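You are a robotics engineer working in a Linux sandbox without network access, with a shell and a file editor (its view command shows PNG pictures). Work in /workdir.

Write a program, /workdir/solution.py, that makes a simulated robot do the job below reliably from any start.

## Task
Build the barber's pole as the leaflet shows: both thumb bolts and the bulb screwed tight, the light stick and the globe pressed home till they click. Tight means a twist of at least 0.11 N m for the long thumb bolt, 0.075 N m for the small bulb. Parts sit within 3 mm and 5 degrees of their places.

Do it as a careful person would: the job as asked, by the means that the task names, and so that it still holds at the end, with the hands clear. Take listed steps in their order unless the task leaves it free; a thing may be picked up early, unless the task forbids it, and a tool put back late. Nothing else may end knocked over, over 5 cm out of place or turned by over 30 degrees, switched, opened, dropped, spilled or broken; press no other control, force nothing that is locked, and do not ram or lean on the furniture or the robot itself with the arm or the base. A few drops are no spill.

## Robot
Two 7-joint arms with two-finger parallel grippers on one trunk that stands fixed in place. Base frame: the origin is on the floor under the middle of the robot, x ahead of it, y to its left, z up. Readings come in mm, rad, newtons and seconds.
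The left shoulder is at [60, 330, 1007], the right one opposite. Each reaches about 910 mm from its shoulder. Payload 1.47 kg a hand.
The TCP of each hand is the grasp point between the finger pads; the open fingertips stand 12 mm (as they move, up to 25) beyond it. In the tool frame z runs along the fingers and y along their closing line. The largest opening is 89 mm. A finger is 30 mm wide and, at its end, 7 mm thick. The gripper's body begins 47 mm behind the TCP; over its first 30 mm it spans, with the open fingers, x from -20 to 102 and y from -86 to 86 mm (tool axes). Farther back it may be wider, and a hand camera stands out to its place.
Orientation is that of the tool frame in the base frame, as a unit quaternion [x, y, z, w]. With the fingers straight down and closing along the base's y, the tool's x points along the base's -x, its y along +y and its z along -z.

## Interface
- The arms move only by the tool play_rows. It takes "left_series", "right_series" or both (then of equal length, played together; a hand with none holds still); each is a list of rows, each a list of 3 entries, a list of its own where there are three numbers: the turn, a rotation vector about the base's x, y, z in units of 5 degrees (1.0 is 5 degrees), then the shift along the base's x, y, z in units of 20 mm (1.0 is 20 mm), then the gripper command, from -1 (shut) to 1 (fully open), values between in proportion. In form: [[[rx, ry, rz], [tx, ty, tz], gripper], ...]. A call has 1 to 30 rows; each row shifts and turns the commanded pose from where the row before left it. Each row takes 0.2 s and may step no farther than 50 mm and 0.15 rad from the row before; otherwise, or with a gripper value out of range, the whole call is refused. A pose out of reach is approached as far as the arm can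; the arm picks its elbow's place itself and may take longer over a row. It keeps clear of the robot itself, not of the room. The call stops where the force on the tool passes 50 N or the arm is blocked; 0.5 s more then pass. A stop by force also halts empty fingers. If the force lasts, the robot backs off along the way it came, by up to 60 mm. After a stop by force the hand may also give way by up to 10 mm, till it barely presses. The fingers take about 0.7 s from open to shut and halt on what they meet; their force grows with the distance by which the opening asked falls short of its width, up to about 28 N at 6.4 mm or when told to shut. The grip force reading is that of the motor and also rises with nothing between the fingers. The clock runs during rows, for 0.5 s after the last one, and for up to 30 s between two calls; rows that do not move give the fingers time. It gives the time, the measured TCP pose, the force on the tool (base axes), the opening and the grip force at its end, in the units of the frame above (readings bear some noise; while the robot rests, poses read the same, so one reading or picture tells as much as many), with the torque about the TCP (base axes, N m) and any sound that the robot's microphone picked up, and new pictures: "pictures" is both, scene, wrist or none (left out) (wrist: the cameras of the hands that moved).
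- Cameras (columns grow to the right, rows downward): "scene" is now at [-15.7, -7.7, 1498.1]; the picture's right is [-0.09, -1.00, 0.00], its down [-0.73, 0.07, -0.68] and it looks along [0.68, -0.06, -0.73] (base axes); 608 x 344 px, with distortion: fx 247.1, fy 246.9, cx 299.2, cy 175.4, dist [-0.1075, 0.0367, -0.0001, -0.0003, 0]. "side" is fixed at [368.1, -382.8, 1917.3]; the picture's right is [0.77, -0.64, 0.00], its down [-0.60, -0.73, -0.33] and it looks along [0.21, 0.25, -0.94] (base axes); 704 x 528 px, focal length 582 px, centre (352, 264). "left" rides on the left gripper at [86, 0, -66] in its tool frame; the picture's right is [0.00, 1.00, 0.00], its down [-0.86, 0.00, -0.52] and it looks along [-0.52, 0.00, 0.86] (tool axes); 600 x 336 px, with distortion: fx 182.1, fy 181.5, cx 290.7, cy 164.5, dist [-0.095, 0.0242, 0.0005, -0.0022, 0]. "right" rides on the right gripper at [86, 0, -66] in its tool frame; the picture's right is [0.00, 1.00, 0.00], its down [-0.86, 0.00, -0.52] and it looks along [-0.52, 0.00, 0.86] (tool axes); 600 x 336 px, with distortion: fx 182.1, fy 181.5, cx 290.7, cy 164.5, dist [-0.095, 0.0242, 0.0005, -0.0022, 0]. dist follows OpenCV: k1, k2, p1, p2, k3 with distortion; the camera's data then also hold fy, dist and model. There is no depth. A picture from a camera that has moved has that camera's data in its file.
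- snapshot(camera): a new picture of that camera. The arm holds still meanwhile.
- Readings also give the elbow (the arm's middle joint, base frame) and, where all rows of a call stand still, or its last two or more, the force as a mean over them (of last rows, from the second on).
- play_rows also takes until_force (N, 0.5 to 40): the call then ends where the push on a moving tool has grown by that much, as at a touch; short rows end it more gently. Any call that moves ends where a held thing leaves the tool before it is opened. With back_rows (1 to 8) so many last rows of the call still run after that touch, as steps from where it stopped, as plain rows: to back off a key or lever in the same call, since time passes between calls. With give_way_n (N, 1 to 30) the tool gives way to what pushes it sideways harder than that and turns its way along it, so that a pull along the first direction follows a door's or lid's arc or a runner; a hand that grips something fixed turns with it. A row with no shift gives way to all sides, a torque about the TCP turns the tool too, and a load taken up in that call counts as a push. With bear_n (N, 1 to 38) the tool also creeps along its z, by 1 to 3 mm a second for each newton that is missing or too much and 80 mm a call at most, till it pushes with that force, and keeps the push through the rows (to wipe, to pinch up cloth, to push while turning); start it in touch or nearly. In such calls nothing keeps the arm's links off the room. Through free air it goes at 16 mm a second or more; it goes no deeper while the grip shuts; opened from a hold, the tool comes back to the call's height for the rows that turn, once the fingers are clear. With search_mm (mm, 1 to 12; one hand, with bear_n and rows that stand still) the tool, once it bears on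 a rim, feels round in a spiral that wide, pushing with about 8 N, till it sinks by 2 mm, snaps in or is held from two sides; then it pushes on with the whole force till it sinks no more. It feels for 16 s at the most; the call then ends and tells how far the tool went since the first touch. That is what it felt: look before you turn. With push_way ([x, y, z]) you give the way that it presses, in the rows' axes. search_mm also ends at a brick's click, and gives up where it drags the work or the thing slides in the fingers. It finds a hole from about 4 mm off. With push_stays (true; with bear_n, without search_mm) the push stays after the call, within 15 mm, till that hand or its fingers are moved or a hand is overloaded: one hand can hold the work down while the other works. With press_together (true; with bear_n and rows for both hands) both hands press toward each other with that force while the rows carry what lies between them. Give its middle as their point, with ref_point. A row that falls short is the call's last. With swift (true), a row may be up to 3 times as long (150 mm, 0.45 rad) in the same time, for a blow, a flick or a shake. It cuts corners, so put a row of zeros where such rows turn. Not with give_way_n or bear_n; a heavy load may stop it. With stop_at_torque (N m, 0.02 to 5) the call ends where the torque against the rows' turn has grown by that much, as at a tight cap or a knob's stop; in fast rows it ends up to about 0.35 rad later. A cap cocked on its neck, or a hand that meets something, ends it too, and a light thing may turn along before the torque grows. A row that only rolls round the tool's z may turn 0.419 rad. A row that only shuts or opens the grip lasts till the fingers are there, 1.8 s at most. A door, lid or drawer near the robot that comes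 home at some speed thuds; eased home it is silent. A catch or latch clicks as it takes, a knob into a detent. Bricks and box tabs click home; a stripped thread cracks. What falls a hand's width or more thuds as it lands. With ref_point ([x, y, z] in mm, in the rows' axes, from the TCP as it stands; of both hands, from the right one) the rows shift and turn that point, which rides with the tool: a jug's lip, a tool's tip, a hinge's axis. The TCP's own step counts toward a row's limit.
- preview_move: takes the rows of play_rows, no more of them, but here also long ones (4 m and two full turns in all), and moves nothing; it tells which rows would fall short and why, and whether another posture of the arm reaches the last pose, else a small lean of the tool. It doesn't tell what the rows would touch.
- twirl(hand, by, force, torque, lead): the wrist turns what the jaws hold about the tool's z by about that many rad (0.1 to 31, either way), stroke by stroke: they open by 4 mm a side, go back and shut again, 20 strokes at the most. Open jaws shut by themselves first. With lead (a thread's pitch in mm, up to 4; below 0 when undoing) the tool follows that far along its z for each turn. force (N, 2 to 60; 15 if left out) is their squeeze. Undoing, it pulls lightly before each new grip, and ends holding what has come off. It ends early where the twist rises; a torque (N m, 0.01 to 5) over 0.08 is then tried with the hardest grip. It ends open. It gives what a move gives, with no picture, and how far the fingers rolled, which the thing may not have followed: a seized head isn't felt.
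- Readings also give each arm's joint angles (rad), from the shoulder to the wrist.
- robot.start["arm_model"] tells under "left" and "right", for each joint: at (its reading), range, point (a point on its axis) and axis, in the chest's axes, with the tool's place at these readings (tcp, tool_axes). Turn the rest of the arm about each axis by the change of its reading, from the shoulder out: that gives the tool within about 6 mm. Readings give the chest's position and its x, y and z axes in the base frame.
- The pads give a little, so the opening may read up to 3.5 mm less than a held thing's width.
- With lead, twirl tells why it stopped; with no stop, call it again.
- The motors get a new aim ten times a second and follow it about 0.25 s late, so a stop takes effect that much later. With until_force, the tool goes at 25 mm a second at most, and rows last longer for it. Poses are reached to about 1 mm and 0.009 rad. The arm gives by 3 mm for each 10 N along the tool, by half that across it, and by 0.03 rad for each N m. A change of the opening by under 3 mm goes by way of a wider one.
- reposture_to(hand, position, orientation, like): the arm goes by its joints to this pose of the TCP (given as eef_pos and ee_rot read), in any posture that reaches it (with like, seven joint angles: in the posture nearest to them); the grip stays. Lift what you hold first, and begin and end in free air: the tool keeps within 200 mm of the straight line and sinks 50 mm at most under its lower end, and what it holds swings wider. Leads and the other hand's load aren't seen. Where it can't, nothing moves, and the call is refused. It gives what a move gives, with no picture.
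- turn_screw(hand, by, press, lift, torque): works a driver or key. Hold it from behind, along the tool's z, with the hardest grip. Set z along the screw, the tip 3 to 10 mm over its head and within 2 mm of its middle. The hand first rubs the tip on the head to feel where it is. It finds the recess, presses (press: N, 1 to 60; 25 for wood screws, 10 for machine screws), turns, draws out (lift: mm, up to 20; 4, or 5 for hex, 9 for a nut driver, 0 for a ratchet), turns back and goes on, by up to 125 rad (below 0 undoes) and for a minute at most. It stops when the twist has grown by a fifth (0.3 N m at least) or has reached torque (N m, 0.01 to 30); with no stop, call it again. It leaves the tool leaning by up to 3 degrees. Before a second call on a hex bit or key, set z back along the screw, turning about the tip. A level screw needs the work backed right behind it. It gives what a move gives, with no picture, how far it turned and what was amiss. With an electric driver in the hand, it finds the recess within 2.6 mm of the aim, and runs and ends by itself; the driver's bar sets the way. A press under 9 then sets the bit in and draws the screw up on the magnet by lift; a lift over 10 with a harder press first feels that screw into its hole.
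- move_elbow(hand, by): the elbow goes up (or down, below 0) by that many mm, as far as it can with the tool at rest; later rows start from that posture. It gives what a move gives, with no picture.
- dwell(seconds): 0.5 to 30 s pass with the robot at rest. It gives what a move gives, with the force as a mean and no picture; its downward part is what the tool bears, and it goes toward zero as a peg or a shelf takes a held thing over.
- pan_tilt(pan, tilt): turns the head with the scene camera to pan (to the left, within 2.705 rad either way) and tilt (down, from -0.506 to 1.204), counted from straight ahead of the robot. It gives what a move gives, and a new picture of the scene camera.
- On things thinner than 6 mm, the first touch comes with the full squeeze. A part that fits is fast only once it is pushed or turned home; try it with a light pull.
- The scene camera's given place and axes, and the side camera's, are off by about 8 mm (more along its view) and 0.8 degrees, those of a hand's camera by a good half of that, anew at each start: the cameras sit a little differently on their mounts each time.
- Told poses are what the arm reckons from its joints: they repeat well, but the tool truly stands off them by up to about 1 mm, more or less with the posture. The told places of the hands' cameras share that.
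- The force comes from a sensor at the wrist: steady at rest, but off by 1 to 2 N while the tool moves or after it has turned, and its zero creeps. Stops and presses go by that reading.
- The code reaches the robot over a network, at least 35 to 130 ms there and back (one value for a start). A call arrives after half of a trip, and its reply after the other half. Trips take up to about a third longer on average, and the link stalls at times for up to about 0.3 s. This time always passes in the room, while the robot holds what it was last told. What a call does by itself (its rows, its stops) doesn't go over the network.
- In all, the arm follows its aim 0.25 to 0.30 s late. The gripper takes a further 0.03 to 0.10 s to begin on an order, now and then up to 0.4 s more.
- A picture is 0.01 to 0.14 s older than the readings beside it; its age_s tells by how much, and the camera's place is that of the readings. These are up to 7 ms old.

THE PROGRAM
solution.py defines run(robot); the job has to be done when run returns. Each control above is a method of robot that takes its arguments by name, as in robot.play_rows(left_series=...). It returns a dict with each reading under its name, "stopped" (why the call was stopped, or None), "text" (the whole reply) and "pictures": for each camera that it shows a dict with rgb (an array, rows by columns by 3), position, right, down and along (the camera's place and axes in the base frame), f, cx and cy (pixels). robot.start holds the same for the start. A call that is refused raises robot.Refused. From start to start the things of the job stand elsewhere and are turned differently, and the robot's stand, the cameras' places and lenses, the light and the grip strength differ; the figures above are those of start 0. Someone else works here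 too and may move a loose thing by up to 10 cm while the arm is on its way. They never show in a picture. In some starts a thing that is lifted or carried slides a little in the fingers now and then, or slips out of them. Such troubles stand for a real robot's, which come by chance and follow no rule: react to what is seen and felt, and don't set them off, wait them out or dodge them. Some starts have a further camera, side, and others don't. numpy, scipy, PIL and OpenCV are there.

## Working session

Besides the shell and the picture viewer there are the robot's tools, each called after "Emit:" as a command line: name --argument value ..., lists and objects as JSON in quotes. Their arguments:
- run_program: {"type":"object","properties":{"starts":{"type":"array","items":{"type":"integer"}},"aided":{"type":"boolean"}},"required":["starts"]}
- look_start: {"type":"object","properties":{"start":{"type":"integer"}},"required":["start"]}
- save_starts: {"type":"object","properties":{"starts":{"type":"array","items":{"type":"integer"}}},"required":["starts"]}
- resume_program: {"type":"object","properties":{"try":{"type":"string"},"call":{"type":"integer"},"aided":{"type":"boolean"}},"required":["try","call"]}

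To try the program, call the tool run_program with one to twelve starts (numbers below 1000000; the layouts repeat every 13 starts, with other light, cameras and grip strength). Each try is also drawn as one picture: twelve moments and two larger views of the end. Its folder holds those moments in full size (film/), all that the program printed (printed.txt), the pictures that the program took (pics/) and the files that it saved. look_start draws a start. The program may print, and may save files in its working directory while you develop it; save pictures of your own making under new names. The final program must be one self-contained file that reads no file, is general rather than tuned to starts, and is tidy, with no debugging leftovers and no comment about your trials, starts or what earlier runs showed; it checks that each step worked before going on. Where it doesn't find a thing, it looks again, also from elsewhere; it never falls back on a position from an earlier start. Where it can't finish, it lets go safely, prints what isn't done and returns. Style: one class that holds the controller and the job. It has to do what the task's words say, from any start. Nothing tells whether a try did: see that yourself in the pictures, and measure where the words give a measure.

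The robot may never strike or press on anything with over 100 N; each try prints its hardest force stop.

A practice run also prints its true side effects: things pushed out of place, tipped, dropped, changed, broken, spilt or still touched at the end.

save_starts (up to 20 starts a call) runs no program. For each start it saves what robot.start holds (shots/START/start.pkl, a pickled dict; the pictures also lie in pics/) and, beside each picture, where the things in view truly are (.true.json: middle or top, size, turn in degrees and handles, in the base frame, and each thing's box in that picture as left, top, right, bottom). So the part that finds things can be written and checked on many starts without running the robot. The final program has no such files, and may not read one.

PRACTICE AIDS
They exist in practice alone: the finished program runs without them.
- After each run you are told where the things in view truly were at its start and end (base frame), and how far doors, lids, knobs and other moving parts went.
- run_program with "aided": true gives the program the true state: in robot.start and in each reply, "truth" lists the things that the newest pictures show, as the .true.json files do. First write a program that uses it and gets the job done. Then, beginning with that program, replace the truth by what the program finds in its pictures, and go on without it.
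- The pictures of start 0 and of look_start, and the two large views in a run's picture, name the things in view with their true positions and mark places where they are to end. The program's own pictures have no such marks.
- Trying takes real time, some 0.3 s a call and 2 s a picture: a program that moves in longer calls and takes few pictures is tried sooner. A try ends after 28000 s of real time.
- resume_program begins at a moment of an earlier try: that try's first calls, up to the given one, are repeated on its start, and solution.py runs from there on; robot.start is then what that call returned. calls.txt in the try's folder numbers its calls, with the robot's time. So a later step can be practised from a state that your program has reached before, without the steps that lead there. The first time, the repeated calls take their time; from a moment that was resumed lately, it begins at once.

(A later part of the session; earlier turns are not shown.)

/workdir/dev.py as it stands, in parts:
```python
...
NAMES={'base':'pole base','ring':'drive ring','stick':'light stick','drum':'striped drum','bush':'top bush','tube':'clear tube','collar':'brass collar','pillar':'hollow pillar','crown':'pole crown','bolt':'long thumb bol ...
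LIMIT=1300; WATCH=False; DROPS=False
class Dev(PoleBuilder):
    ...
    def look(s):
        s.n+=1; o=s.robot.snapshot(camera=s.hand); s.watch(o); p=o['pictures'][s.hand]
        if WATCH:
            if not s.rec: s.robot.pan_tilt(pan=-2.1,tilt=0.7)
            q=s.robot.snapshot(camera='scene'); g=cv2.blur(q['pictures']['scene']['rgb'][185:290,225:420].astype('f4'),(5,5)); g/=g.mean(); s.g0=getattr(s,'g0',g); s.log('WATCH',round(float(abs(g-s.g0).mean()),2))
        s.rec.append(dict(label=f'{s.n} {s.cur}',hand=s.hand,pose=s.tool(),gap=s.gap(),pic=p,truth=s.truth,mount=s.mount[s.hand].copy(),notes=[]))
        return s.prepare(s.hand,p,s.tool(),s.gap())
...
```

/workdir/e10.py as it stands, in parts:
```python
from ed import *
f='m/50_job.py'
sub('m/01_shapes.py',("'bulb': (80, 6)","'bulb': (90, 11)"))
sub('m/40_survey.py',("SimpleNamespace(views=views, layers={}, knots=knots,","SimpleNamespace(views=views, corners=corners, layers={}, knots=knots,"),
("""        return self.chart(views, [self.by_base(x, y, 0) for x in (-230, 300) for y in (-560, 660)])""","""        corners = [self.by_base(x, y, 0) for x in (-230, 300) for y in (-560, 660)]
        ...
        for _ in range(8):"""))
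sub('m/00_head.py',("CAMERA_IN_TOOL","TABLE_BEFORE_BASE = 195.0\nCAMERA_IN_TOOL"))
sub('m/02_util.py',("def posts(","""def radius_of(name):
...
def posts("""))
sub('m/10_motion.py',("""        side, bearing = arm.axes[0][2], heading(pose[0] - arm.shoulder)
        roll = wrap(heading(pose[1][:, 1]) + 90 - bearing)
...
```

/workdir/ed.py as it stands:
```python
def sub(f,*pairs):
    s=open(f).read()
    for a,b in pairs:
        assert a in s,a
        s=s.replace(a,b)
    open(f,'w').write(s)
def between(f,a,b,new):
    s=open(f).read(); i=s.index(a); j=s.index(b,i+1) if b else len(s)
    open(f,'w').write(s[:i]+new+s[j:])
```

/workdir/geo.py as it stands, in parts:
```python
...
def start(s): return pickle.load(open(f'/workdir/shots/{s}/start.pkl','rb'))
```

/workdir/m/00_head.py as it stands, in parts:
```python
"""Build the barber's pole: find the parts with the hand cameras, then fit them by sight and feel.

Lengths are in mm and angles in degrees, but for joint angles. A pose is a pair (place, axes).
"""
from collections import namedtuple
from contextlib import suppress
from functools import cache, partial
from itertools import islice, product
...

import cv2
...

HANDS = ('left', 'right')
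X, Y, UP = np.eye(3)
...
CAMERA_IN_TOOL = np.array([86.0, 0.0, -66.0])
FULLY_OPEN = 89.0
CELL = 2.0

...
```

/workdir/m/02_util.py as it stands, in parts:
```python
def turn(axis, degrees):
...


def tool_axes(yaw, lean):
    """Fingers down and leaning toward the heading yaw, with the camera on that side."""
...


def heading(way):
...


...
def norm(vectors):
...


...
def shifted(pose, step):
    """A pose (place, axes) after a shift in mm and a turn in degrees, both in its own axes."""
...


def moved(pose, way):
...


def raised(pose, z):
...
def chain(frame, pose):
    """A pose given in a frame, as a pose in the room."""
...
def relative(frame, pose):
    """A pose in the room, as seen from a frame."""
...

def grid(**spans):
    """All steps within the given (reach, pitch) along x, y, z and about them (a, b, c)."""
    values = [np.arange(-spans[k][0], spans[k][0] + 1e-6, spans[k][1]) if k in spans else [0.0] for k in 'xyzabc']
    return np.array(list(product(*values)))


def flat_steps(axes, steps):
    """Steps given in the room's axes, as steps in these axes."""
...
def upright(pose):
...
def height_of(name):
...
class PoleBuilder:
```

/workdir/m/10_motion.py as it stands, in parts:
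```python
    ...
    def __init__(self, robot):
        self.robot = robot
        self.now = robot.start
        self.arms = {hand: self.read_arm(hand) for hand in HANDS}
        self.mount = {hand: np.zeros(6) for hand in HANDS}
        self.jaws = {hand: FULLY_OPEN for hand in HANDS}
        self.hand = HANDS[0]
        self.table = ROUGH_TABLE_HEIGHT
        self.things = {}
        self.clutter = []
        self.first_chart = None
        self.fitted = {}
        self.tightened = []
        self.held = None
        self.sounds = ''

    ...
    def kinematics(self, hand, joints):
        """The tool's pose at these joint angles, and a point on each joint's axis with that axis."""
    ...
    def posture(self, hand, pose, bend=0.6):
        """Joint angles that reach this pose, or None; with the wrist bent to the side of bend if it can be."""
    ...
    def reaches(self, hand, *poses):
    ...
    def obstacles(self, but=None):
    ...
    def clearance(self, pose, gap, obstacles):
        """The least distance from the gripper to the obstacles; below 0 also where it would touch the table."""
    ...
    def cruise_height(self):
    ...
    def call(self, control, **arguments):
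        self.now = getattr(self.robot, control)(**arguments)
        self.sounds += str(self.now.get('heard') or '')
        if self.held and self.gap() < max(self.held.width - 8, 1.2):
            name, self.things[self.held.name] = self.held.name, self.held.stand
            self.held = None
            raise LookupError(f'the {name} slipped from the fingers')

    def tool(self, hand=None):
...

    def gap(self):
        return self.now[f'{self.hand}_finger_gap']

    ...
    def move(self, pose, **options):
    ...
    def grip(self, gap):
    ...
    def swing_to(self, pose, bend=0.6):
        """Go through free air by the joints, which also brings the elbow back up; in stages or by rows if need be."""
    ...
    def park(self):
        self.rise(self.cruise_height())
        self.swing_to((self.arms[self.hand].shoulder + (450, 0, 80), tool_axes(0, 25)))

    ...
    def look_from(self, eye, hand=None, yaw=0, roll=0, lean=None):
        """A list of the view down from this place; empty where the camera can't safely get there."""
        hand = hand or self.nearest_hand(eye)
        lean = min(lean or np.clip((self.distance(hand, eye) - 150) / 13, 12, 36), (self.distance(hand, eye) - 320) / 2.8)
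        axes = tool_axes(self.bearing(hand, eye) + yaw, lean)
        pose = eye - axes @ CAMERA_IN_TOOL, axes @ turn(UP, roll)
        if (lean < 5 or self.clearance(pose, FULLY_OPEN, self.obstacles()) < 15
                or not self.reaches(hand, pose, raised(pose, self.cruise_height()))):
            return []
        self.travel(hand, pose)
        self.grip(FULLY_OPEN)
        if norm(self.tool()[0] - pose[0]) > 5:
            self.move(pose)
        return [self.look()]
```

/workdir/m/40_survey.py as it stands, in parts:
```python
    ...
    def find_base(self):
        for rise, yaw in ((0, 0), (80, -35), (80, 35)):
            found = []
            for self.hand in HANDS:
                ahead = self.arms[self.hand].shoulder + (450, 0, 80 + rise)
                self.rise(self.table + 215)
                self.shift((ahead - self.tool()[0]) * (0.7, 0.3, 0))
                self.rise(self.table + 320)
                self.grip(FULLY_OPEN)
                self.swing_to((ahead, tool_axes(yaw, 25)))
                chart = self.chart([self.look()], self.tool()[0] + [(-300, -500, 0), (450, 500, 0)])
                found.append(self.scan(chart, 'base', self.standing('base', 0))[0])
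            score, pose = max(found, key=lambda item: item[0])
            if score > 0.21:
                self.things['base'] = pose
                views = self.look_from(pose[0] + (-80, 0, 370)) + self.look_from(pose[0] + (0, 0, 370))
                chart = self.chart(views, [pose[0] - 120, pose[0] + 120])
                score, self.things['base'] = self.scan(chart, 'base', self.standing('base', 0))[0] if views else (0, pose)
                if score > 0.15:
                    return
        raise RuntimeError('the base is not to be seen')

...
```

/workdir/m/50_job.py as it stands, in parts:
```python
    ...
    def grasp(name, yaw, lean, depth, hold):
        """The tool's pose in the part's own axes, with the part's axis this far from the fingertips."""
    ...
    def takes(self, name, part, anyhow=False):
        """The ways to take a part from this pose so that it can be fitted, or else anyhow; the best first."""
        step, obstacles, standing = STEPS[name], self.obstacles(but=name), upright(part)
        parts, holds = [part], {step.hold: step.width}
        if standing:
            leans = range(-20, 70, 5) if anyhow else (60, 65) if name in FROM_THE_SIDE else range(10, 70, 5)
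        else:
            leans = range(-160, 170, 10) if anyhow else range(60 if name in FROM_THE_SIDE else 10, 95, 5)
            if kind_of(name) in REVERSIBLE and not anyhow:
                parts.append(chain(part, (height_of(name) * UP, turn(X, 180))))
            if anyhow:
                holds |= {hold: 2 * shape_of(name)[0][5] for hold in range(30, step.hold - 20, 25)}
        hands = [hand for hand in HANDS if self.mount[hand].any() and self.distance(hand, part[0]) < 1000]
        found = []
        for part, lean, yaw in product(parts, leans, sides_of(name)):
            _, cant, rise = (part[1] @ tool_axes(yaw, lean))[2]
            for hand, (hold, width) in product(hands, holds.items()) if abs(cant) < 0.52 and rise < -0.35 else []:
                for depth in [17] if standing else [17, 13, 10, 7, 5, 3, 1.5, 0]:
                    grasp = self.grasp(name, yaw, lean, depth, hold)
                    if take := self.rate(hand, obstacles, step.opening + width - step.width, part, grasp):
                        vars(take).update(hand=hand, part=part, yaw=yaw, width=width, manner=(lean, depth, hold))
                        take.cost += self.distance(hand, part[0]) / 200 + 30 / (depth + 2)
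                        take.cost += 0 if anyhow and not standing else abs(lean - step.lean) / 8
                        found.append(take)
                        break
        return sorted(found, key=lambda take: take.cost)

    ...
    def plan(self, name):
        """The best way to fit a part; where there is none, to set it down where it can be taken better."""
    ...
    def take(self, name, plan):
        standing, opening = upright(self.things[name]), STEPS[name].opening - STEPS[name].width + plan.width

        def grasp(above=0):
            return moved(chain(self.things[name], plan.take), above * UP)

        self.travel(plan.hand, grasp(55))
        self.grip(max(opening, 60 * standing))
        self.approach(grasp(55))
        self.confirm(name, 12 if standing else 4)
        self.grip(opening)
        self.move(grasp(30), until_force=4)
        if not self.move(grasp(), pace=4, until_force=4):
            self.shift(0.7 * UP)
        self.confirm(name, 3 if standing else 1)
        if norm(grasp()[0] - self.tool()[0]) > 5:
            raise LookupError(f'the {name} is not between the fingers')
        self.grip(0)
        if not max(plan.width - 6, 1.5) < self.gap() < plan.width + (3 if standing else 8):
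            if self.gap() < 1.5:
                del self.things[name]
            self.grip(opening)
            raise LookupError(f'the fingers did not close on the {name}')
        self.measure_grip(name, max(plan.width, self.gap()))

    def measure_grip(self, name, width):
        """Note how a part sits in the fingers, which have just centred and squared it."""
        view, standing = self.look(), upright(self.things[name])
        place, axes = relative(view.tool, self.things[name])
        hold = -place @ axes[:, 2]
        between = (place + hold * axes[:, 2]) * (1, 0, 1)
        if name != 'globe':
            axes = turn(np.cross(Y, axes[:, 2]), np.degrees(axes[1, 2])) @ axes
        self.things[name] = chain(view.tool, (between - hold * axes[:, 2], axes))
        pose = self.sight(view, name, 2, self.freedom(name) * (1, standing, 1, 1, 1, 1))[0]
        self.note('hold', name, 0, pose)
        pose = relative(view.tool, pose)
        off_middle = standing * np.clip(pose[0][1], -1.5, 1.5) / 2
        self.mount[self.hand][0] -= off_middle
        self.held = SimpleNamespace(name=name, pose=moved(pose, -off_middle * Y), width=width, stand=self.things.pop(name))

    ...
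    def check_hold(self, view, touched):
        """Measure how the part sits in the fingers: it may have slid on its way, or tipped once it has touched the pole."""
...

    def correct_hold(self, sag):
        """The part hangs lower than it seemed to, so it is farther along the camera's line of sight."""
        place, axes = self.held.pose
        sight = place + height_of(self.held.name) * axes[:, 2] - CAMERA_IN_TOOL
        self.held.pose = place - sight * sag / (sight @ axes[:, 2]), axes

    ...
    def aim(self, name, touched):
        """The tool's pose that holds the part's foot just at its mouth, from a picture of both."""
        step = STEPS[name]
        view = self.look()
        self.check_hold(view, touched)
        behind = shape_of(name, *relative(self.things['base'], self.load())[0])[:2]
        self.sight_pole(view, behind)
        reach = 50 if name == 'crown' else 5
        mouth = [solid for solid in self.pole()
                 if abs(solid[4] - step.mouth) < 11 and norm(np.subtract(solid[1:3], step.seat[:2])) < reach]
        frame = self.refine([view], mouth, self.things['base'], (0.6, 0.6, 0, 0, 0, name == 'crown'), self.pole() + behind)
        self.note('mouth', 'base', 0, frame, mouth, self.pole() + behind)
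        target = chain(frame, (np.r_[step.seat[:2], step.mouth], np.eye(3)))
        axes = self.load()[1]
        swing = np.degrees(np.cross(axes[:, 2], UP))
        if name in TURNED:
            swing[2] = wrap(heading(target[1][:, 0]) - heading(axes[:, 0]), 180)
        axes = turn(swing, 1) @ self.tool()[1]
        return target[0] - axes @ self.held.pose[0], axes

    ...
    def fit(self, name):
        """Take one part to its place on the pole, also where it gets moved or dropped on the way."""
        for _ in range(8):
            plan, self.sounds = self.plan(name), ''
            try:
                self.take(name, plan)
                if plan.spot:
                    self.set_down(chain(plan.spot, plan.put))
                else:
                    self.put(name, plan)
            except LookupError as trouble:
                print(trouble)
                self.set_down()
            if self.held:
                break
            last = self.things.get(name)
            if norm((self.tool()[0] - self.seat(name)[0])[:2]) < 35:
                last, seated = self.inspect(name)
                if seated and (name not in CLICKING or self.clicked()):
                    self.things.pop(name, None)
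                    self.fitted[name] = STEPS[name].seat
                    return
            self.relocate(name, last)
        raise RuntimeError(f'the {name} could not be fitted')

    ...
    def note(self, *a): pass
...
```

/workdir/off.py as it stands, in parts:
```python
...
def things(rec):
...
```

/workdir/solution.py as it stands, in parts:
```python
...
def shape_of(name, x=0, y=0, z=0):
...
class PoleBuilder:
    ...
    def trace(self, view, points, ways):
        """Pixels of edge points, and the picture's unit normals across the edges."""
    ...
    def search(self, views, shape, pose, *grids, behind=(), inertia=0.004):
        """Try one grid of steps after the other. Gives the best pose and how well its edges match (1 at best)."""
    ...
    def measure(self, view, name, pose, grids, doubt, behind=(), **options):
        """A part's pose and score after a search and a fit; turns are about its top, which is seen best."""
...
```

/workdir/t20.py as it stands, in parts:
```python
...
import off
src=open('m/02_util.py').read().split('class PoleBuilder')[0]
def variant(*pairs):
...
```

```bash
cd /workdir; cp -r m m_031; cat > e.py <<'EOF'
from ed import *
sub('m/02_util.py',("def grid(**spans):",'''def alike(pose, other):
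    return norm(pose[0] - other[0]) < 15 and np.trace(pose[1].T @ other[1]) > 2.9


def grid(**spans):'''))
sub('m/10_motion.py',
("        self.tightened = []\n","        self.tightened = []\n        self.tried = []\n"),
("if self.held and self.gap() < max(","if self.held and self.gap(self.held.hand) < max("),
("""    def gap(self):
        return self.now[f'{self.hand}_finger_gap']""","""    def gap(self, hand=None):
        return self.now[f'{hand or self.hand}_finger_gap']"""),
("self.swing_to((self.arms[self.hand].shoulder + (450, 0, 80), tool_axes(0, 25)))","self.swing_to((self.arms[self.hand].shoulder + PARKED, tool_axes(0, 25)))"),
("""            self.move(pose)
        return [self.look()]
""","""            self.move(pose)
        return [self.look()]

    def look_across(self, target):
        \"\"\"The idle hand's view of a place from the side, or None where that hand can't safely turn to it.\"\"\"
        busy, idle = self.hand, HANDS[self.hand == HANDS[0]]
        way = target - self.arms[idle].shoulder - PARKED
        way /= norm(way)
        hinge = np.cross(way, UP)
        pose = target - 260 * way, turn(hinge / norm(hinge), np.degrees(np.arccos(-way[2])) - 15) @ tool_axes(0, 0)
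        pose = raised(pose, self.cruise_height())
        if self.clearance(pose, FULLY_OPEN, self.obstacles()) < 40 or not self.reaches(idle, pose):
            return None
        self.hand = idle
        try:
            self.swing_to(pose)
            return self.look()
        finally:
            with suppress(LookupError):
                self.park()
            self.hand = busy
"""))
sub('m/00_head.py',("FULLY_OPEN = 89.0\n","PARKED = np.array([450.0, 0.0, 80.0])\nFULLY_OPEN = 89.0\n"))
sub('m/40_survey.py',("shoulder + (450, 0, 80 + rise)","shoulder + PARKED + rise * UP"))
sub('m/50_job.py',
("                        take.cost += 0 if anyhow and not standing else abs(lean - step.lean) / 8\n",
 "                        take.cost += 0 if anyhow and not standing else abs(lean - step.lean) / 8\n                        take.cost += 3 * sum(alike(chain(part, grasp), pose) for pose in self.tried)\n"),
("""        for _ in range(8):
            plan, self.sounds = self.plan(name), ''
""","""        self.tried = []
        for _ in range(8):
            plan, self.sounds = self.plan(name), ''
            self.tried.append(chain(plan.part, plan.take))
"""),
("""        self.grip(max(opening, 60 * standing))
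""","""        roomy = standing and self.clearance(grasp(55), 60, self.obstacles(but=name)) > 8
        self.grip(max(opening, 60 * roomy))
"""),
("""        self.grip(opening)
        self.move(grasp(30), until_force=4)""","""        self.grip(plan.width + 7 if name == 'plate' and not standing else opening)
        self.move(grasp(30), until_force=4)"""),
("SimpleNamespace(name=name, pose=moved(pose, -off_middle * Y), width=width, stand=self.things.pop(name))",
 "SimpleNamespace(name=name, hand=self.hand, pose=moved(pose, -off_middle * Y), width=width,\n                                    stand=self.things.pop(name))"),
("    def correct_hold(self, sag):",'''    def check_tilt(self):
        """Measure from the side how a long part hangs, which the hand's own camera can hardly tell."""
        held, load = self.held, self.load()
        top = height_of(held.name) * np.eye(6)[2]
        view = self.look_across(shifted(load, top / 2)[0])
        if not self.held:
            raise LookupError(f'the {held.name} slipped from the fingers')
        if view:
            level = turn(UP, 90 - heading(self.tool()[1][:, 1])) @ load[1]
            grids = [flat_steps(level, size * grid(x=(5, 1), b=(15, 0.5))) for size in (1, 0.2)]
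            pose, score = self.measure(view, held.name, load, grids, np.zeros(6), inertia=0.001)
            self.note('tilt', held.name, score, pose)
            if score > 0.25:
                held.pose = relative(self.tool(), shifted((shifted(load, top)[0], pose[1]), -top))

    def correct_hold(self, sag):'''),
("""        self.check_hold(view, touched)
""","""        self.check_hold(view, touched)
        if height_of(name) > 100 and (touched or not upright(self.held.stand) or ALWAYS):
            self.check_tilt()
"""))
EOF
python e.py; sed -i 's/^LIMIT=1300; WATCH=False; DROPS=False/LIMIT=1300; WATCH=False; DROPS=False; ALWAYS=False/' dev.py; cat m/*.py dev.py | sed 's/ALWAYS=False/ALWAYS=True/' > solution.py; python -c "import solution"; cat nv.py; cat st.py
```

```text
from off import *
# nv.py RUN regex [size]
im=[]; n=int(sys.argv[3]) if len(sys.argv)>3 else 300
for d,rec in load(sys.argv[1]):
    for r in rec:
        for tag,name,score,pose,shape,behind in r['notes']:
            t=f"{d.split('start')[1]}:{r['label']} {tag} {score:.2f}"
            if re.search(sys.argv[2],t):
                b=blank(); b.mount[r['hand']]=r['mount']; im.append(draw(b,mkview(b,r),shape,pose,n,behind,text=t))
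sheet(im[:(1800//n)*(1500//n)],1800//n)
import glob,re,sys,collections
# stats of a tag in the logs: st.py RUN
D=collections.defaultdict(lambda:collections.defaultdict(list))
for f in sorted(glob.glob(f'runs/{sys.argv[1]}*/log.txt')):
    for l in open(f):
        m=re.search(r'\] seat (\w+)( \d)? dz (\S+) (\S+)',l)
        if m: D[m[1]]['dz'].append(float(m[3])); D[m[1]]['seat'].append(float(m[4]))
        m=re.search(r'\] (sight|scan|pole|head) (\w+)( \d)? +(\d\.\d\d)',l)
        if m: D[m[2]][m[1]].append(float(m[4]))
for n,d in D.items():
    print(n,' '.join(f"{k} {sorted(v)[0]:g},{sorted(v)[min(1,len(v)-1)]:g}..{sorted(v)[len(v)//2]:g}..{sorted(v)[-1]:g}" for k,v in d.items()))
```

```bash
cd /workdir; cat > e.py <<'EOF'
from ed import *
sub('m/10_motion.py',
("self.gap(self.held.hand)","self.gap()"),
("""    def gap(self, hand=None):
        return self.now[f'{hand or self.hand}_finger_gap']""","""    def gap(self):
        return self.now[f'{self.hand}_finger_gap']"""))
between('m/10_motion.py',"        self.hand = idle\n",None,'''        held, self.held, self.hand = self.held, None, idle
        self.swing_to(pose)
        view = self.look()
        self.park()
        self.held, self.hand = held, busy
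        return view
''')
sub('m/50_job.py',
("SimpleNamespace(name=name, hand=self.hand, pose=moved(pose, -off_middle * Y), width=width,\n                                    stand=self.things.pop(name))","SimpleNamespace(name=name, pose=moved(pose, -off_middle * Y), width=width, stand=self.things.pop(name))"))
between('m/50_job.py',"        held, load = self.held, self.load()\n","    def correct_hold",'''        name, height = self.held.name, height_of(self.held.name)
        top = shifted(self.load(), height * np.eye(6)[2])
        if view := self.look_across(top[0] - height / 2 * UP):
            level = turn(UP, 90 - heading(self.tool()[1][:, 1])) @ top[1]
            grids = [flat_steps(level, size * grid(x=(5, 1), b=(15, 0.5))) for size in (1, 0.2)]
            (_, axes), score = self.search([view], shape_of(name, z=-height), top, *grids, inertia=0.001)
            self.note('tilt', name, score, (_ - height * axes[:, 2], axes))
            if score > 0.25:
                self.held.pose = relative(self.tool(), (top[0] - height * axes[:, 2], axes))

''')
EOF
python e.py; cat m/*.py dev.py | sed 's/ALWAYS=False/ALWAYS=True/' > solution.py; python -c "import solution"; cat off.py | head -40
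```

```text
import glob,time,sys
from rv import *
exec(compile(''.join(open(f).read() for f in sorted(glob.glob('m/*.py'))),'main','exec'))
np.set_printoptions(precision=2,suppress=True,linewidth=200)
def blank():
    b=PoleBuilder.__new__(PoleBuilder); b.mount={h:np.zeros(6) for h in HANDS}; return b
def mkview(b,r,margin=3):
    v=b.prepare(r['hand'],r['pic'],r['pose'],r['gap']); v.rgb=r['pic']['rgb'].astype('float32'); v.label=r['label']; v.tool=r['pose']; return v
def things(rec):
    T={}
    for r in rec[:9]:
        for t in r['truth']: T.setdefault((t['name'],round(t['centre'][0]/9),round(t['centre'][1]/9)),t)
    T=list(T.values())
    if not any(t['name']=='pole base' for t in T): T.append(dict(name='pole base',centre=[700,[t for t in T if t['name']=='pop screen'][0]['centre'][1]-536,769],yaw=-90,foot_top_z=[740,798]))
    return T
def tpose(t): return np.r_[t['centre'][:2],t['foot_top_z'][0]].astype(float),turn(UP,t['yaw']+90)
def draw(b,v,shape,pose,n=360,behind=(),rad=None,text=''):
    P,_,_=b.visible(v,shape,pose,behind); u=b.project(v,pose[0]+P@pose[1].T) if len(P) else np.array([[300.,168]]); c=(u.min(0)+u.max(0))/2; rad=rad or int(np.ptp(u,axis=0).max()/2+10)
    i=cv2.getRectSubPix(v.rgb[:,:,::-1].copy(),(2*rad,2*rad),tuple(map(float,c))); i=cv2.resize((255*(i.clip(0,255)/255.)**.75).astype('uint8'),(n,n),interpolation=cv2.INTER_CUBIC)
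    for q in (u-c)*n/2/rad+(n-1)/2: cv2.circle(i,tuple((q*16).round().astype(int)),14,(0,255,0),-1,cv2.LINE_AA,4)
    cv2.putText(i,text,(3,12),0,.42,(0,255,255))
    return i
def rims(items,shape,behind=()):
    """items: (b,view,pose)"""
    G={}
    for b,v,pose in items:
        P,U,N,W=b.edge_marks(v,shape,pose,behind)
        if not len(P): continue
        eye=(b.camera(v)[0]-pose[0])@pose[1]; f=lambda Q:b.project(v,pose[0]+Q@pose[1].T)
        for i,s in enumerate(shape):
            for j,(Q,T) in enumerate(solid_edges(s,eye,.01)):
                k=norm(P[:,None]-Q).min(1)<1e-6
                if not k.any(): continue
                out=(P[k]-(s[1],s[2],0))*(1,1,0)
                if s[0]=='box': out=out-np.outer(out@T[0],T[0])
                out/=norm(out)[:,None]; u=f(P[k])
                G.setdefault((i,min(j,2+bool(s[6])) if s[0]!='box' else j),[]).append(np.c_[((U[k]-u)*N[k]).sum(1),((f(P[k]+out)-u)*N[k]).sum(1),((f(P[k]+UP)-u)*N[k]).sum(1),W[k]])
    for (i,j),g in sorted(G.items()):
        g=np.vstack(g); x=np.zeros(2); r=0
        for _ in range(8):
```

```bash
cd /workdir; cat > t31.py <<'EOF'
from off import *
import pickle
for st,base in ((0,(700,-90)),(1,(700,10)),(4,(537,-453))):
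    r=SimpleNamespace(start=pickle.load(open(f'shots/{st}/start.pkl','rb'))); b=PoleBuilder(r); b.things['base']=np.r_[base,740.],np.eye(3)
    def sw(pose): 
        j=b.posture(b.hand,pose); print('   ',b.hand,pose[0].round(),j,'elbow',b.kinematics(b.hand,j)[1][3,0].round())
    b.swing_to=sw; b.look=lambda:1; b.park=lambda:0
    for hand in HANDS:
        for z,fit in ((890,{}),(1040,{'crown':(0,0,180)})):
            b.fitted=fit; b.hand=hand; print(st,hand,z,end=''); 
            if not b.look_across(np.r_[base[0]-50,base[1]+45*(1 if z<1000 else -1),z]): print(' none')
EOF
python t31.py
```

```text
0 left 890    right [ 553. -243. 1027.] [-0.07 -0.13 -0.    2.19  0.88  0.97 -0.55] elbow [  75. -331. 1304.]
0 left 1040    right [ 501. -342. 1090.] [-0.49 -0.33 -0.    2.35  1.2   1.27 -0.98] elbow [  20. -308. 1301.]
0 right 890    left [ 568.  174. 1005.] [ 0.05 -0.01  0.    2.16  1.05  0.92 -0.59] elbow [ 108.  328. 1301.]
0 right 1040    left [ 575.  113. 1065.] [ 0.07  0.01  0.    2.12  1.43  1.08 -0.75] elbow [ 116.  326. 1300.]
1 left 890    right [ 570. -165. 1003.] [ 0.07 -0.    0.    2.15  1.07  0.91 -0.6 ] elbow [ 112. -326. 1300.]
1 left 1040    right [ 539. -267. 1077.] [-0.3  -0.16 -0.    2.25  1.27  1.26 -0.88] elbow [  64. -331. 1304.]
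1 right 890    left [ 551.  250. 1030.] [-0.09 -0.14 -0.    2.19  0.86  0.97 -0.55] elbow [  71.  331. 1304.]
1 right 1040    left [ 558.  206. 1071.] [-0.15 -0.09 -0.    2.2   1.34  1.2  -0.82] elbow [  86.  334. 1303.]
4 left 890    right [ 515. -313. 1130.] [ 0.1  -0.01  0.    1.58 -0.12  1.62  0.1 ] elbow [ 108. -325. 1301.]
4 left 1040    right [ 521. -250. 1109.] [ 0.58  0.38 -0.    1.39 -0.82  2.05  0.45] elbow [ 191. -244. 1260.]
4 right 890    left [ 495. -157. 1002.] [ 0.65  0.3   0.    1.85  1.38  0.8  -0.3 ] elbow [ 169.  247. 1271.]
4 right 1040    left [ 494. -239. 1055.] [ 0.74  0.41  0.    1.66  1.6   0.8  -0.36] elbow [ 182.  218. 1255.]
```

```bash
cd /workdir; cat m/*.py dev.py | sed "s/ALWAYS=False/ALWAYS=True/; s/DROPS=False/DROPS={'bolt 1':.5,'bolt 2':.9,'pillar 2':.3,'plate':.6}/; s/LIMIT=1300/LIMIT=2500/" > solution.py; python -c "import solution"
```

```text
(no output)
```

Emit:
run_program --starts '[128,129,130,131,132,133,134,135]' --aided true

```text
start 128: the program ran to its end; ended at 1869 s after 1463 calls; force stops 0; side effects: none; picture: runs/032_start128/film.png
truly, at the start (base frame, mm): drive ring middle [707.0, 243.0, 750.0], turned -150.0 degrees; striped drum middle [786.0, 238.0, 799.0], turned 126.0 degrees; top bush middle [625.0, 321.0, 748.0], turned -47.0 degrees; clear tube middle [678.0, 455.0, 815.0], turned -68.0 degrees; brass collar middle [540.0, 334.0, 749.0], turned 120.0 degrees; hollow pillar middle [607.0, -293.0, 820.0], turned -111.0 degrees; hollow pillar middle [589.0, -342.0, 820.0], turned -111.0 degrees; pole crown middle [591.0, 161.0, 759.0], turned 119.0 degrees; name plate middle [575.0, -191.0, 766.0], turned -111.0 degrees; light stick middle [529.0, -319.0, 813.0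], turned -111.0 degrees; long thumb bolt middle [644.0, -196.0, 835.0], turned -111.0 degrees; long thumb bolt middle [626.0, -245.0, 835.0], turned -111.0 degrees; small bulb middle [853.0, -228.0, 761.0], turned -49.0 degrees; white globe middle [549.0, -60.0, 772.0], turned -154.0 degrees; pole parts stand middle [586.0, -257.0, 774.0], turned -111.0 degrees; pole base middle [700.0, 10.0, 769.0], turned -90.0 degrees
truly, at the end (base frame, mm): drive ring middle [701.0, 10.0, 793.0], turned -154.0 degrees; striped drum middle [701.0, 11.0, 847.0], turned 106.0 degrees; top bush middle [701.0, 11.0, 908.0], turned -65.0 degrees; clear tube middle [700.0, 11.0, 851.0], turned -135.0 degrees; brass collar middle [701.0, 11.0, 785.0], turned 112.0 degrees; hollow pillar middle [578.0, 84.0, 811.0], turned 86.0 degrees; hollow pillar middle [700.0, 55.0, 855.0], turned -109.0 degrees; pole crown middle [591.0, 161.0, 759.0], turned 119.0 degrees; name plate middle [575.0, -191.0, 766.0], turned -111.0 degrees; light stick middle [700.0, 10.0, 847.0], turned -79.0 degrees; long thumb bolt middle [644.0, -196.0, 835.0], turned -111.0 degrees; long thumb bolt middle [626.0, -245.0, 835.0], turned -111.0 degrees; small bulb middle [853.0, -228.0, 761.0], turned -49.0 degrees; white globe middle [549.0, -60.0, 772.0], turned -154.0 degrees; pole parts stand middle [586.0, -257.0, 774.0], turned -111.0 degrees; pop screen middle [660.0, 546.0, 824.0], turned -90.0 degrees
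the pillar 2 does not go into its place
the pillar 2 does not go into its place
the pillar 2 does not go into its place
the pillar 2 does not go into its place
the pillar 2 does not go into its place
Stopped: too many pillar 2. Not done: fit the pillar 2, fit the crown, fit the bolt 1, fit the bolt 2, fit the bulb, fit the globe, fit the plate, tighten the bolt 1, tighten the bolt 2, tighten the bulb
end {'stick': 23, 'pillar 2': 375}

start 129: the program ran to its end; ended at 1316 s after 745 calls; force stops 0; side effects: none; picture: runs/032_start129/film.png
truly, at the start (base frame, mm): drive ring middle [616.0, 284.0, 750.0], turned -88.0 degrees; striped drum middle [539.0, 42.0, 799.0], turned 72.0 degrees; top bush middle [634.0, 219.0, 748.0], turned -159.0 degrees; clear tube middle [821.0, 309.0, 815.0], turned -84.0 degrees; brass collar middle [572.0, 118.0, 749.0], turned -75.0 degrees; hollow pillar middle [710.0, -333.0, 820.0], turned -115.0 degrees; hollow pillar middle [688.0, -381.0, 820.0], turned -115.0 degrees; pole crown middle [727.0, 112.0, 759.0], turned 131.0 degrees; name plate middle [685.0, -229.0, 766.0], turned -115.0 degrees; light stick middle [630.0, -354.0, 813.0], turned -115.0 degrees; long thumb bolt middle [754.0, -239.0, 835.0], turned -115.0 degrees; long thumb bolt middle [732.0, -286.0, 835.0], turned -115.0 degrees; small bulb middle [580.0, -68.0, 761.0], turned 43.0 degrees; white globe middle [545.0, -233.0, 772.0], turned 153.0 degrees; pole base middle [700.0, -40.0, 769.0], turned -90.0 degrees; pomade tin middle [132.0, -550.0, 1119.0], turned 180.0 degrees
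truly, at the end (base frame, mm): drive ring middle [700.0, -40.0, 793.0], turned -109.0 degrees; striped drum middle [700.0, -40.0, 847.0], turned 72.0 degrees; top bush middle [700.0, -41.0, 908.0], turned -177.0 degrees; clear tube middle [700.0, -40.0, 851.0], turned -116.0 degrees; brass collar middle [701.0, -40.0, 785.0], turned -87.0 degrees; hollow pillar middle [700.0, -86.0, 855.0], turned -50.0 degrees; hollow pillar middle [700.0, 5.0, 855.0], turned -110.0 degrees; pole crown middle [700.0, -40.0, 939.0], turned 89.0 degrees; name plate middle [655.0, -40.0, 793.0], turned -91.0 degrees; light stick middle [700.0, -40.0, 847.0], turned -85.0 degrees; long thumb bolt middle [700.0, -85.0, 869.0], turned 118.0 degrees; long thumb bolt middle [700.0, 5.0, 869.0], turned -79.0 degrees; small bulb middle [700.0, -40.0, 966.0], turned 32.0 degrees; white globe middle [700.0, -40.0, 976.0], turned -177.0 degrees; pop screen middle [660.0, 496.0, 824.0], turned -90.0 degrees; pole parts stand middle [691.0, -296.0, 774.0], turned -115.0 degrees
d bolt 2
end {'stick': 20, 'bolt 2': 18}

start 130: the program ran to its end; ended at 2019 s after 1209 calls; force stops 0; side effects: bp bolt0 on the floor; bp bulb on the floor; bp globe is still touched; picture: runs/032_start130/film.png
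truly, at the start (base frame, mm): drive ring middle [808.0, 61.0, 750.0], turned -63.0 degrees; striped drum middle [782.0, 293.0, 799.0], turned 36.0 degrees; top bush middle [585.0, 223.0, 748.0], turned 89.0 degrees; clear tube middle [571.0, 105.0, 815.0], turned 90.0 degrees; brass collar middle [579.0, 309.0, 749.0], turned 114.0 degrees; hollow pillar middle [714.0, -345.0, 820.0], turned -77.0 degrees; hollow pillar middle [726.0, -395.0, 820.0], turned -77.0 degrees; pole crown middle [573.0, -36.0, 759.0], turned -82.0 degrees; name plate middle [631.0, -278.0, 766.0], turned -77.0 degrees; light stick middle [664.0, -410.0, 813.0], turned -77.0 degrees; long thumb bolt middle [691.0, -243.0, 835.0], turned -77.0 degrees; long thumb bolt middle [703.0, -294.0, 835.0], turned -77.0 degrees; small bulb middle [588.0, -164.0, 761.0], turned -116.0 degrees; white globe middle [743.0, -527.0, 772.0], turned 67.0 degrees; pomade tin middle [132.0, -600.0, 1119.0], turned 180.0 degrees; pomade tin lid middle [132.0, -600.0, 1127.0], turned 180.0 degrees
truly, at the end (base frame, mm): drive ring middle [701.0, -91.0, 793.0], turned -89.0 degrees; striped drum middle [701.0, -91.0, 847.0], turned 6.0 degrees; top bush middle [700.0, -90.0, 908.0], turned 76.0 degrees; clear tube middle [700.0, -90.0, 851.0], turned 83.0 degrees; brass collar middle [700.0, -91.0, 785.0], turned 85.0 degrees; hollow pillar middle [699.0, -136.0, 855.0], turned 71.0 degrees; hollow pillar middle [699.0, -45.0, 855.0], turned -79.0 degrees; pole crown middle [700.0, -90.0, 939.0], turned -89.0 degrees; name plate middle [631.0, -278.0, 766.0], turned -77.0 degrees; light stick middle [700.0, -90.0, 847.0], turned -56.0 degrees; long thumb bolt middle [266.0, 26.0, 7.0], turned -151.0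 degrees; long thumb bolt middle [700.0, -45.0, 869.0], turned -102.0 degrees; small bulb middle [1050.0, -56.0, 11.0], turned -97.0 degrees; white globe middle [651.0, -131.0, 1042.0], turned 127.0 degrees; pole base middle [700.0, -90.0, 769.0], turned -90.0 degrees; pop screen middle [660.0, 446.0, 824.0], turned -90.0 degrees
the bush is not where it was
the crown does not go into its place
d bolt 1
d bolt 2
the bolt 2 is not to be seen
the bulb is not where it was
the bulb is not to be seen
FAILED globe ValueError('not enough values to unpack (expected 2, got 0)')

start 131: the program ran to its end; ended at 1348 s after 750 calls; force stops 0; side effects: none; picture: runs/032_start131/film.png
truly, at the start (base frame, mm): drive ring middle [660.0, 352.0, 750.0], turned 75.0 degrees; striped drum middle [915.0, 311.0, 799.0], turned -173.0 degrees; top bush middle [579.0, 66.0, 748.0], turned 120.0 degrees; clear tube middle [740.0, 280.0, 815.0], turned 66.0 degrees; brass collar middle [557.0, 202.0, 749.0], turned 122.0 degrees; hollow pillar middle [721.0, -392.0, 820.0], turned -106.0 degrees; hollow pillar middle [706.0, -442.0, 820.0], turned -106.0 degrees; pole crown middle [693.0, 168.0, 759.0], turned 161.0 degrees; name plate middle [681.0, -293.0, 766.0], turned -106.0 degrees; light stick middle [645.0, -424.0, 813.0], turned -106.0 degrees; long thumb bolt middle [750.0, -293.0, 835.0], turned -106.0 degrees; long thumb bolt middle [735.0, -342.0, 835.0], turned -106.0 degrees; small bulb middle [620.0, -183.0, 761.0], turned -99.0 degrees; white globe middle [750.0, -179.0, 772.0], turned -9.0 degrees; pole parts stand middle [696.0, -358.0, 774.0], turned -106.0 degrees; pole base middle [700.0, -40.0, 769.0], turned -90.0 degrees
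truly, at the end (base frame, mm): drive ring middle [701.0, -40.0, 793.0], turned 60.0 degrees; striped drum middle [701.0, -40.0, 847.0], turned 179.0 degrees; top bush middle [700.0, -40.0, 908.0], turned 121.0 degrees; clear tube middle [700.0, -40.0, 851.0], turned 35.0 degrees; brass collar middle [700.0, -40.0, 785.0], turned 102.0 degrees; hollow pillar middle [700.0, -86.0, 855.0], turned -49.0 degrees; hollow pillar middle [700.0, 5.0, 855.0], turned -99.0 degrees; pole crown middle [700.0, -40.0, 939.0], turned 90.0 degrees; name plate middle [655.0, -40.0, 793.0], turned -90.0 degrees; light stick middle [700.0, -40.0, 847.0], turned -79.0 degrees; long thumb bolt middle [700.0, -85.0, 869.0], turned -52.0 degrees; long thumb bolt middle [700.0, 5.0, 869.0], turned -58.0 degrees; small bulb middle [700.0, -40.0, 966.0], turned -90.0 degrees; white globe middle [700.0, -40.0, 976.0], turned 11.0 degrees; pop screen middle [660.0, 496.0, 824.0], turned -90.0 degrees; pole parts stand middle [696.0, -358.0, 774.0], turned -106.0 degrees
d bolt 2
d plate
end {'stick': 27, 'bolt 2': 13}

start 132: the program ran to its end; ended at 811 s after 483 calls; force stops 0; side effects: none; picture: runs/032_start132/film.png
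truly, at the start (base frame, mm): drive ring middle [608.0, 335.0, 750.0], turned 22.0 degrees; striped drum middle [700.0, 300.0, 799.0], turned -157.0 degrees; top bush middle [547.0, 141.0, 748.0], turned 40.0 degrees; clear tube middle [698.0, 407.0, 815.0], turned 150.0 degrees; brass collar middle [542.0, 233.0, 749.0], turned -74.0 degrees; hollow pillar middle [714.0, -310.0, 820.0], turned -96.0 degrees; hollow pillar middle [709.0, -362.0, 820.0], turned -96.0 degrees; pole crown middle [706.0, 158.0, 759.0], turned -157.0 degrees; name plate middle [657.0, -220.0, 766.0], turned -96.0 degrees; light stick middle [646.0, -356.0, 813.0], turned -96.0 degrees; long thumb bolt middle [724.0, -207.0, 835.0], turned -96.0 degrees; long thumb bolt middle [719.0, -259.0, 835.0], turned -96.0 degrees; small bulb middle [847.0, -191.0, 761.0], turned -31.0 degrees; white globe middle [561.0, -149.0, 772.0], turned 134.0 degrees; pomade tin middle [132.0, -500.0, 1119.0], turned 180.0 degrees; pomade tin lid middle [132.0, -500.0, 1127.0], turned 180.0 degrees
truly, at the end (base frame, mm): drive ring middle [701.0, 9.0, 793.0], turned 2.0 degrees; striped drum middle [701.0, 9.0, 847.0], turned 174.0 degrees; top bush middle [700.0, 9.0, 908.0], turned 28.0 degrees; clear tube middle [700.0, 10.0, 851.0], turned 108.0 degrees; brass collar middle [700.0, 9.0, 785.0], turned -73.0 degrees; hollow pillar middle [669.0, -258.0, 820.0], turned -101.0 degrees; hollow pillar middle [700.0, 54.0, 855.0], turned -88.0 degrees; pole crown middle [706.0, 158.0, 759.0], turned -157.0 degrees; name plate middle [657.0, -220.0, 766.0], turned -96.0 degrees; light stick middle [700.0, 10.0, 847.0], turned -58.0 degrees; long thumb bolt middle [724.0, -207.0, 835.0], turned -96.0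 degrees; long thumb bolt middle [719.0, -259.0, 835.0], turned -96.0 degrees; small bulb middle [847.0, -191.0, 761.0], turned -31.0 degrees; white globe middle [561.0, -149.0, 772.0], turned 134.0 degrees; pop screen middle [660.0, 546.0, 824.0], turned -90.0 degrees; pole parts stand middle [684.0, -281.0, 774.0], turned -96.0 degrees
d pillar 2
Stopped: the pillar 2 is not to be seen. Not done: fit the pillar 2, fit the crown, fit the bolt 1, fit the bolt 2, fit the bulb, fit the globe, fit the plate, tighten the bolt 1, tighten the bolt 2, tighten the bulb
end {'tube': 17}

start 133: the program ran to its end; ended at 1599 s after 973 calls; force stops 0; side effects: none; picture: runs/032_start133/film.png
truly, at the start (base frame, mm): drive ring middle [573.0, 279.0, 750.0], turned -13.0 degrees; striped drum middle [569.0, -5.0, 799.0], turned 164.0 degrees; top bush middle [749.0, 462.0, 748.0], turned -92.0 degrees; clear tube middle [591.0, 168.0, 815.0], turned 82.0 degrees; brass collar middle [674.0, 323.0, 749.0], turned -176.0 degrees; hollow pillar middle [734.0, -291.0, 820.0], turned -90.0 degrees; hollow pillar middle [734.0, -343.0, 820.0], turned -90.0 degrees; pole crown middle [712.0, 172.0, 759.0], turned -25.0 degrees; name plate middle [668.0, -207.0, 766.0], turned -90.0 degrees; light stick middle [670.0, -343.0, 813.0], turned -90.0 degrees; long thumb bolt middle [734.0, -187.0, 835.0], turned -90.0 degrees; long thumb bolt middle [734.0, -239.0, 835.0], turned -90.0 degrees; small bulb middle [867.0, -238.0, 761.0], turned -153.0 degrees; white globe middle [567.0, -163.0, 772.0], turned 97.0 degrees; pomade tin middle [132.0, -500.0, 1119.0], turned -180.0 degrees; pomade tin lid middle [132.0, -500.0, 1127.0], turned 180.0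 degrees
truly, at the end (base frame, mm): drive ring middle [701.0, 10.0, 793.0], turned -23.0 degrees; striped drum middle [701.0, 11.0, 847.0], turned 164.0 degrees; top bush middle [700.0, 10.0, 908.0], turned -149.0 degrees; clear tube middle [700.0, 10.0, 851.0], turned 74.0 degrees; brass collar middle [701.0, 10.0, 785.0], turned 156.0 degrees; hollow pillar middle [700.0, -35.0, 855.0], turned -39.0 degrees; hollow pillar middle [700.0, 55.0, 855.0], turned -89.0 degrees; pole crown middle [700.0, 10.0, 939.0], turned -91.0 degrees; name plate middle [655.0, 10.0, 793.0], turned -90.0 degrees; light stick middle [700.0, 10.0, 847.0], turned -60.0 degrees; long thumb bolt middle [700.0, -35.0, 869.0], turned 89.0 degrees; long thumb bolt middle [700.0, 55.0, 869.0], turned -76.0 degrees; small bulb middle [700.0, 10.0, 966.0], turned -132.0 degrees; white globe middle [700.0, 10.0, 976.0], turned 117.0 degrees; pop screen middle [660.0, 546.0, 824.0], turned -90.0 degrees; pole parts stand middle [701.0, -265.0, 774.0], turned -90.0 degrees
the bush is not where it was
d bolt 2
d plate
end {'stick': 21, 'bush': 23, 'pillar 1': 26, 'bolt 1': 33, 'bolt 2': 16, 'plate': 15}

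start 134: the program ran to its end; ended at 1260 s after 909 calls; force stops 0; side effects: none; picture: runs/032_start134/film.png
truly, at the start (base frame, mm): drive ring middle [781.0, -158.0, 750.0], turned -112.0 degrees; striped drum middle [822.0, -266.0, 799.0], turned 97.0 degrees; top bush middle [732.0, -223.0, 748.0], turned 77.0 degrees; clear tube middle [636.0, -227.0, 815.0], turned -133.0 degrees; brass collar middle [728.0, -48.0, 749.0], turned -68.0 degrees; hollow pillar middle [285.0, -576.0, 820.0], turned -131.0 degrees; hollow pillar middle [251.0, -615.0, 820.0], turned -131.0 degrees; pole crown middle [727.0, -370.0, 759.0], turned -12.0 degrees; name plate middle [289.0, -469.0, 766.0], turned -131.0 degrees; light stick middle [202.0, -573.0, 813.0], turned -131.0 degrees; long thumb bolt middle [352.0, -497.0, 835.0], turned -131.0 degrees; long thumb bolt middle [318.0, -536.0, 835.0], turned -131.0 degrees; small bulb middle [402.0, -719.0, 761.0], turned -117.0 degrees; white globe middle [499.0, -309.0, 772.0], turned -90.0 degrees; pole parts stand middle [277.0, -534.0, 774.0], turned -131.0 degrees; pomade tin middle [-225.0, -412.0, 1119.0], turned 135.0 degrees
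truly, at the end (base frame, mm): drive ring middle [536.0, -452.0, 793.0], turned -105.0 degrees; striped drum middle [822.0, -266.0, 799.0], turned 97.0 degrees; top bush middle [732.0, -223.0, 748.0], turned 77.0 degrees; clear tube middle [636.0, -227.0, 815.0], turned -133.0 degrees; brass collar middle [728.0, -48.0, 749.0], turned -68.0 degrees; hollow pillar middle [284.0, -576.0, 820.0], turned -131.0 degrees; hollow pillar middle [250.0, -615.0, 820.0], turned -131.0 degrees; pole crown middle [727.0, -370.0, 759.0], turned -12.0 degrees; name plate middle [289.0, -469.0, 766.0], turned -131.0 degrees; light stick middle [423.0, -408.0, 804.0], turned -24.0 degrees; long thumb bolt middle [352.0, -497.0, 835.0], turned -131.0 degrees; long thumb bolt middle [318.0, -536.0, 835.0], turned -131.0 degrees; small bulb middle [402.0, -719.0, 761.0], turned -117.0 degrees; white globe middle [499.0, -309.0, 772.0], turned -90.0 degrees; pole base middle [537.0, -452.0, 769.0], turned -135.0 degrees
the stick does not go into its place
the stick does not go into its place
the stick does not go into its place
the stick does not go into its place
Stopped: too many stick. Not done: fit the stick, fit the drum, fit the bush, fit the tube, fit the collar, fit the pillar 1, fit the pillar 2, fit the crown, fit the bolt 1, fit the bolt 2, fit the bulb, fit the globe, fit the plate, tighten the bolt 1, tighten the bolt 2, tighten the bulb
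end {'stick': 270}

start 135: the program ran to its end; ended at 1523 s after 882 calls; force stops 0; side effects: none; picture: runs/032_start135/film.png
truly, at the start (base frame, mm): drive ring middle [649.0, -129.0, 750.0], turned -35.0 degrees; striped drum middle [538.0, 166.0, 799.0], turned -66.0 degrees; top bush middle [554.0, 321.0, 748.0], turned -30.0 degrees; clear tube middle [807.0, 436.0, 815.0], turned 110.0 degrees; brass collar middle [632.0, 332.0, 749.0], turned 94.0 degrees; hollow pillar middle [739.0, -300.0, 820.0], turned -80.0 degrees; hollow pillar middle [749.0, -351.0, 820.0], turned -80.0 degrees; pole crown middle [670.0, 188.0, 759.0], turned 147.0 degrees; name plate middle [660.0, -229.0, 766.0], turned -80.0 degrees; light stick middle [686.0, -363.0, 813.0], turned -80.0 degrees; long thumb bolt middle [721.0, -198.0, 835.0], turned -80.0 degrees; long thumb bolt middle [730.0, -249.0, 835.0], turned -80.0 degrees; small bulb middle [559.0, -34.0, 761.0], turned -8.0 degrees; white globe middle [862.0, -90.0, 772.0], turned 129.0 degrees; pole parts stand middle [702.0, -280.0, 774.0], turned -80.0 degrees; pole base middle [700.0, 10.0, 769.0], turned -90.0 degrees
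truly, at the end (base frame, mm): drive ring middle [700.0, 10.0, 793.0], turned -30.0 degrees; striped drum middle [700.0, 10.0, 847.0], turned -76.0 degrees; top bush middle [700.0, 10.0, 908.0], turned -59.0 degrees; clear tube middle [701.0, 10.0, 851.0], turned 71.0 degrees; brass collar middle [700.0, 10.0, 785.0], turned 66.0 degrees; hollow pillar middle [701.0, -35.0, 855.0], turned -103.0 degrees; hollow pillar middle [700.0, 55.0, 855.0], turned -73.0 degrees; pole crown middle [700.0, 10.0, 939.0], turned 89.0 degrees; name plate middle [655.0, 10.0, 793.0], turned 89.0 degrees; light stick middle [700.0, 10.0, 847.0], turned -49.0 degrees; long thumb bolt middle [700.0, -35.0, 869.0], turned 124.0 degrees; long thumb bolt middle [700.0, 55.0, 869.0], turned -72.0 degrees; small bulb middle [700.0, 10.0, 966.0], turned -8.0 degrees; white globe middle [700.0, 10.0, 976.0], turned 150.0 degrees; pop screen middle [660.0, 546.0, 824.0], turned -90.0 degrees; pole parts stand middle [702.0, -280.0, 774.0], turned -80.0 degrees
d pillar 2
d bolt 2
d plate
end {'stick': 23, 'pillar 2': 17, 'bolt 2': 16, 'plate': 18}
```

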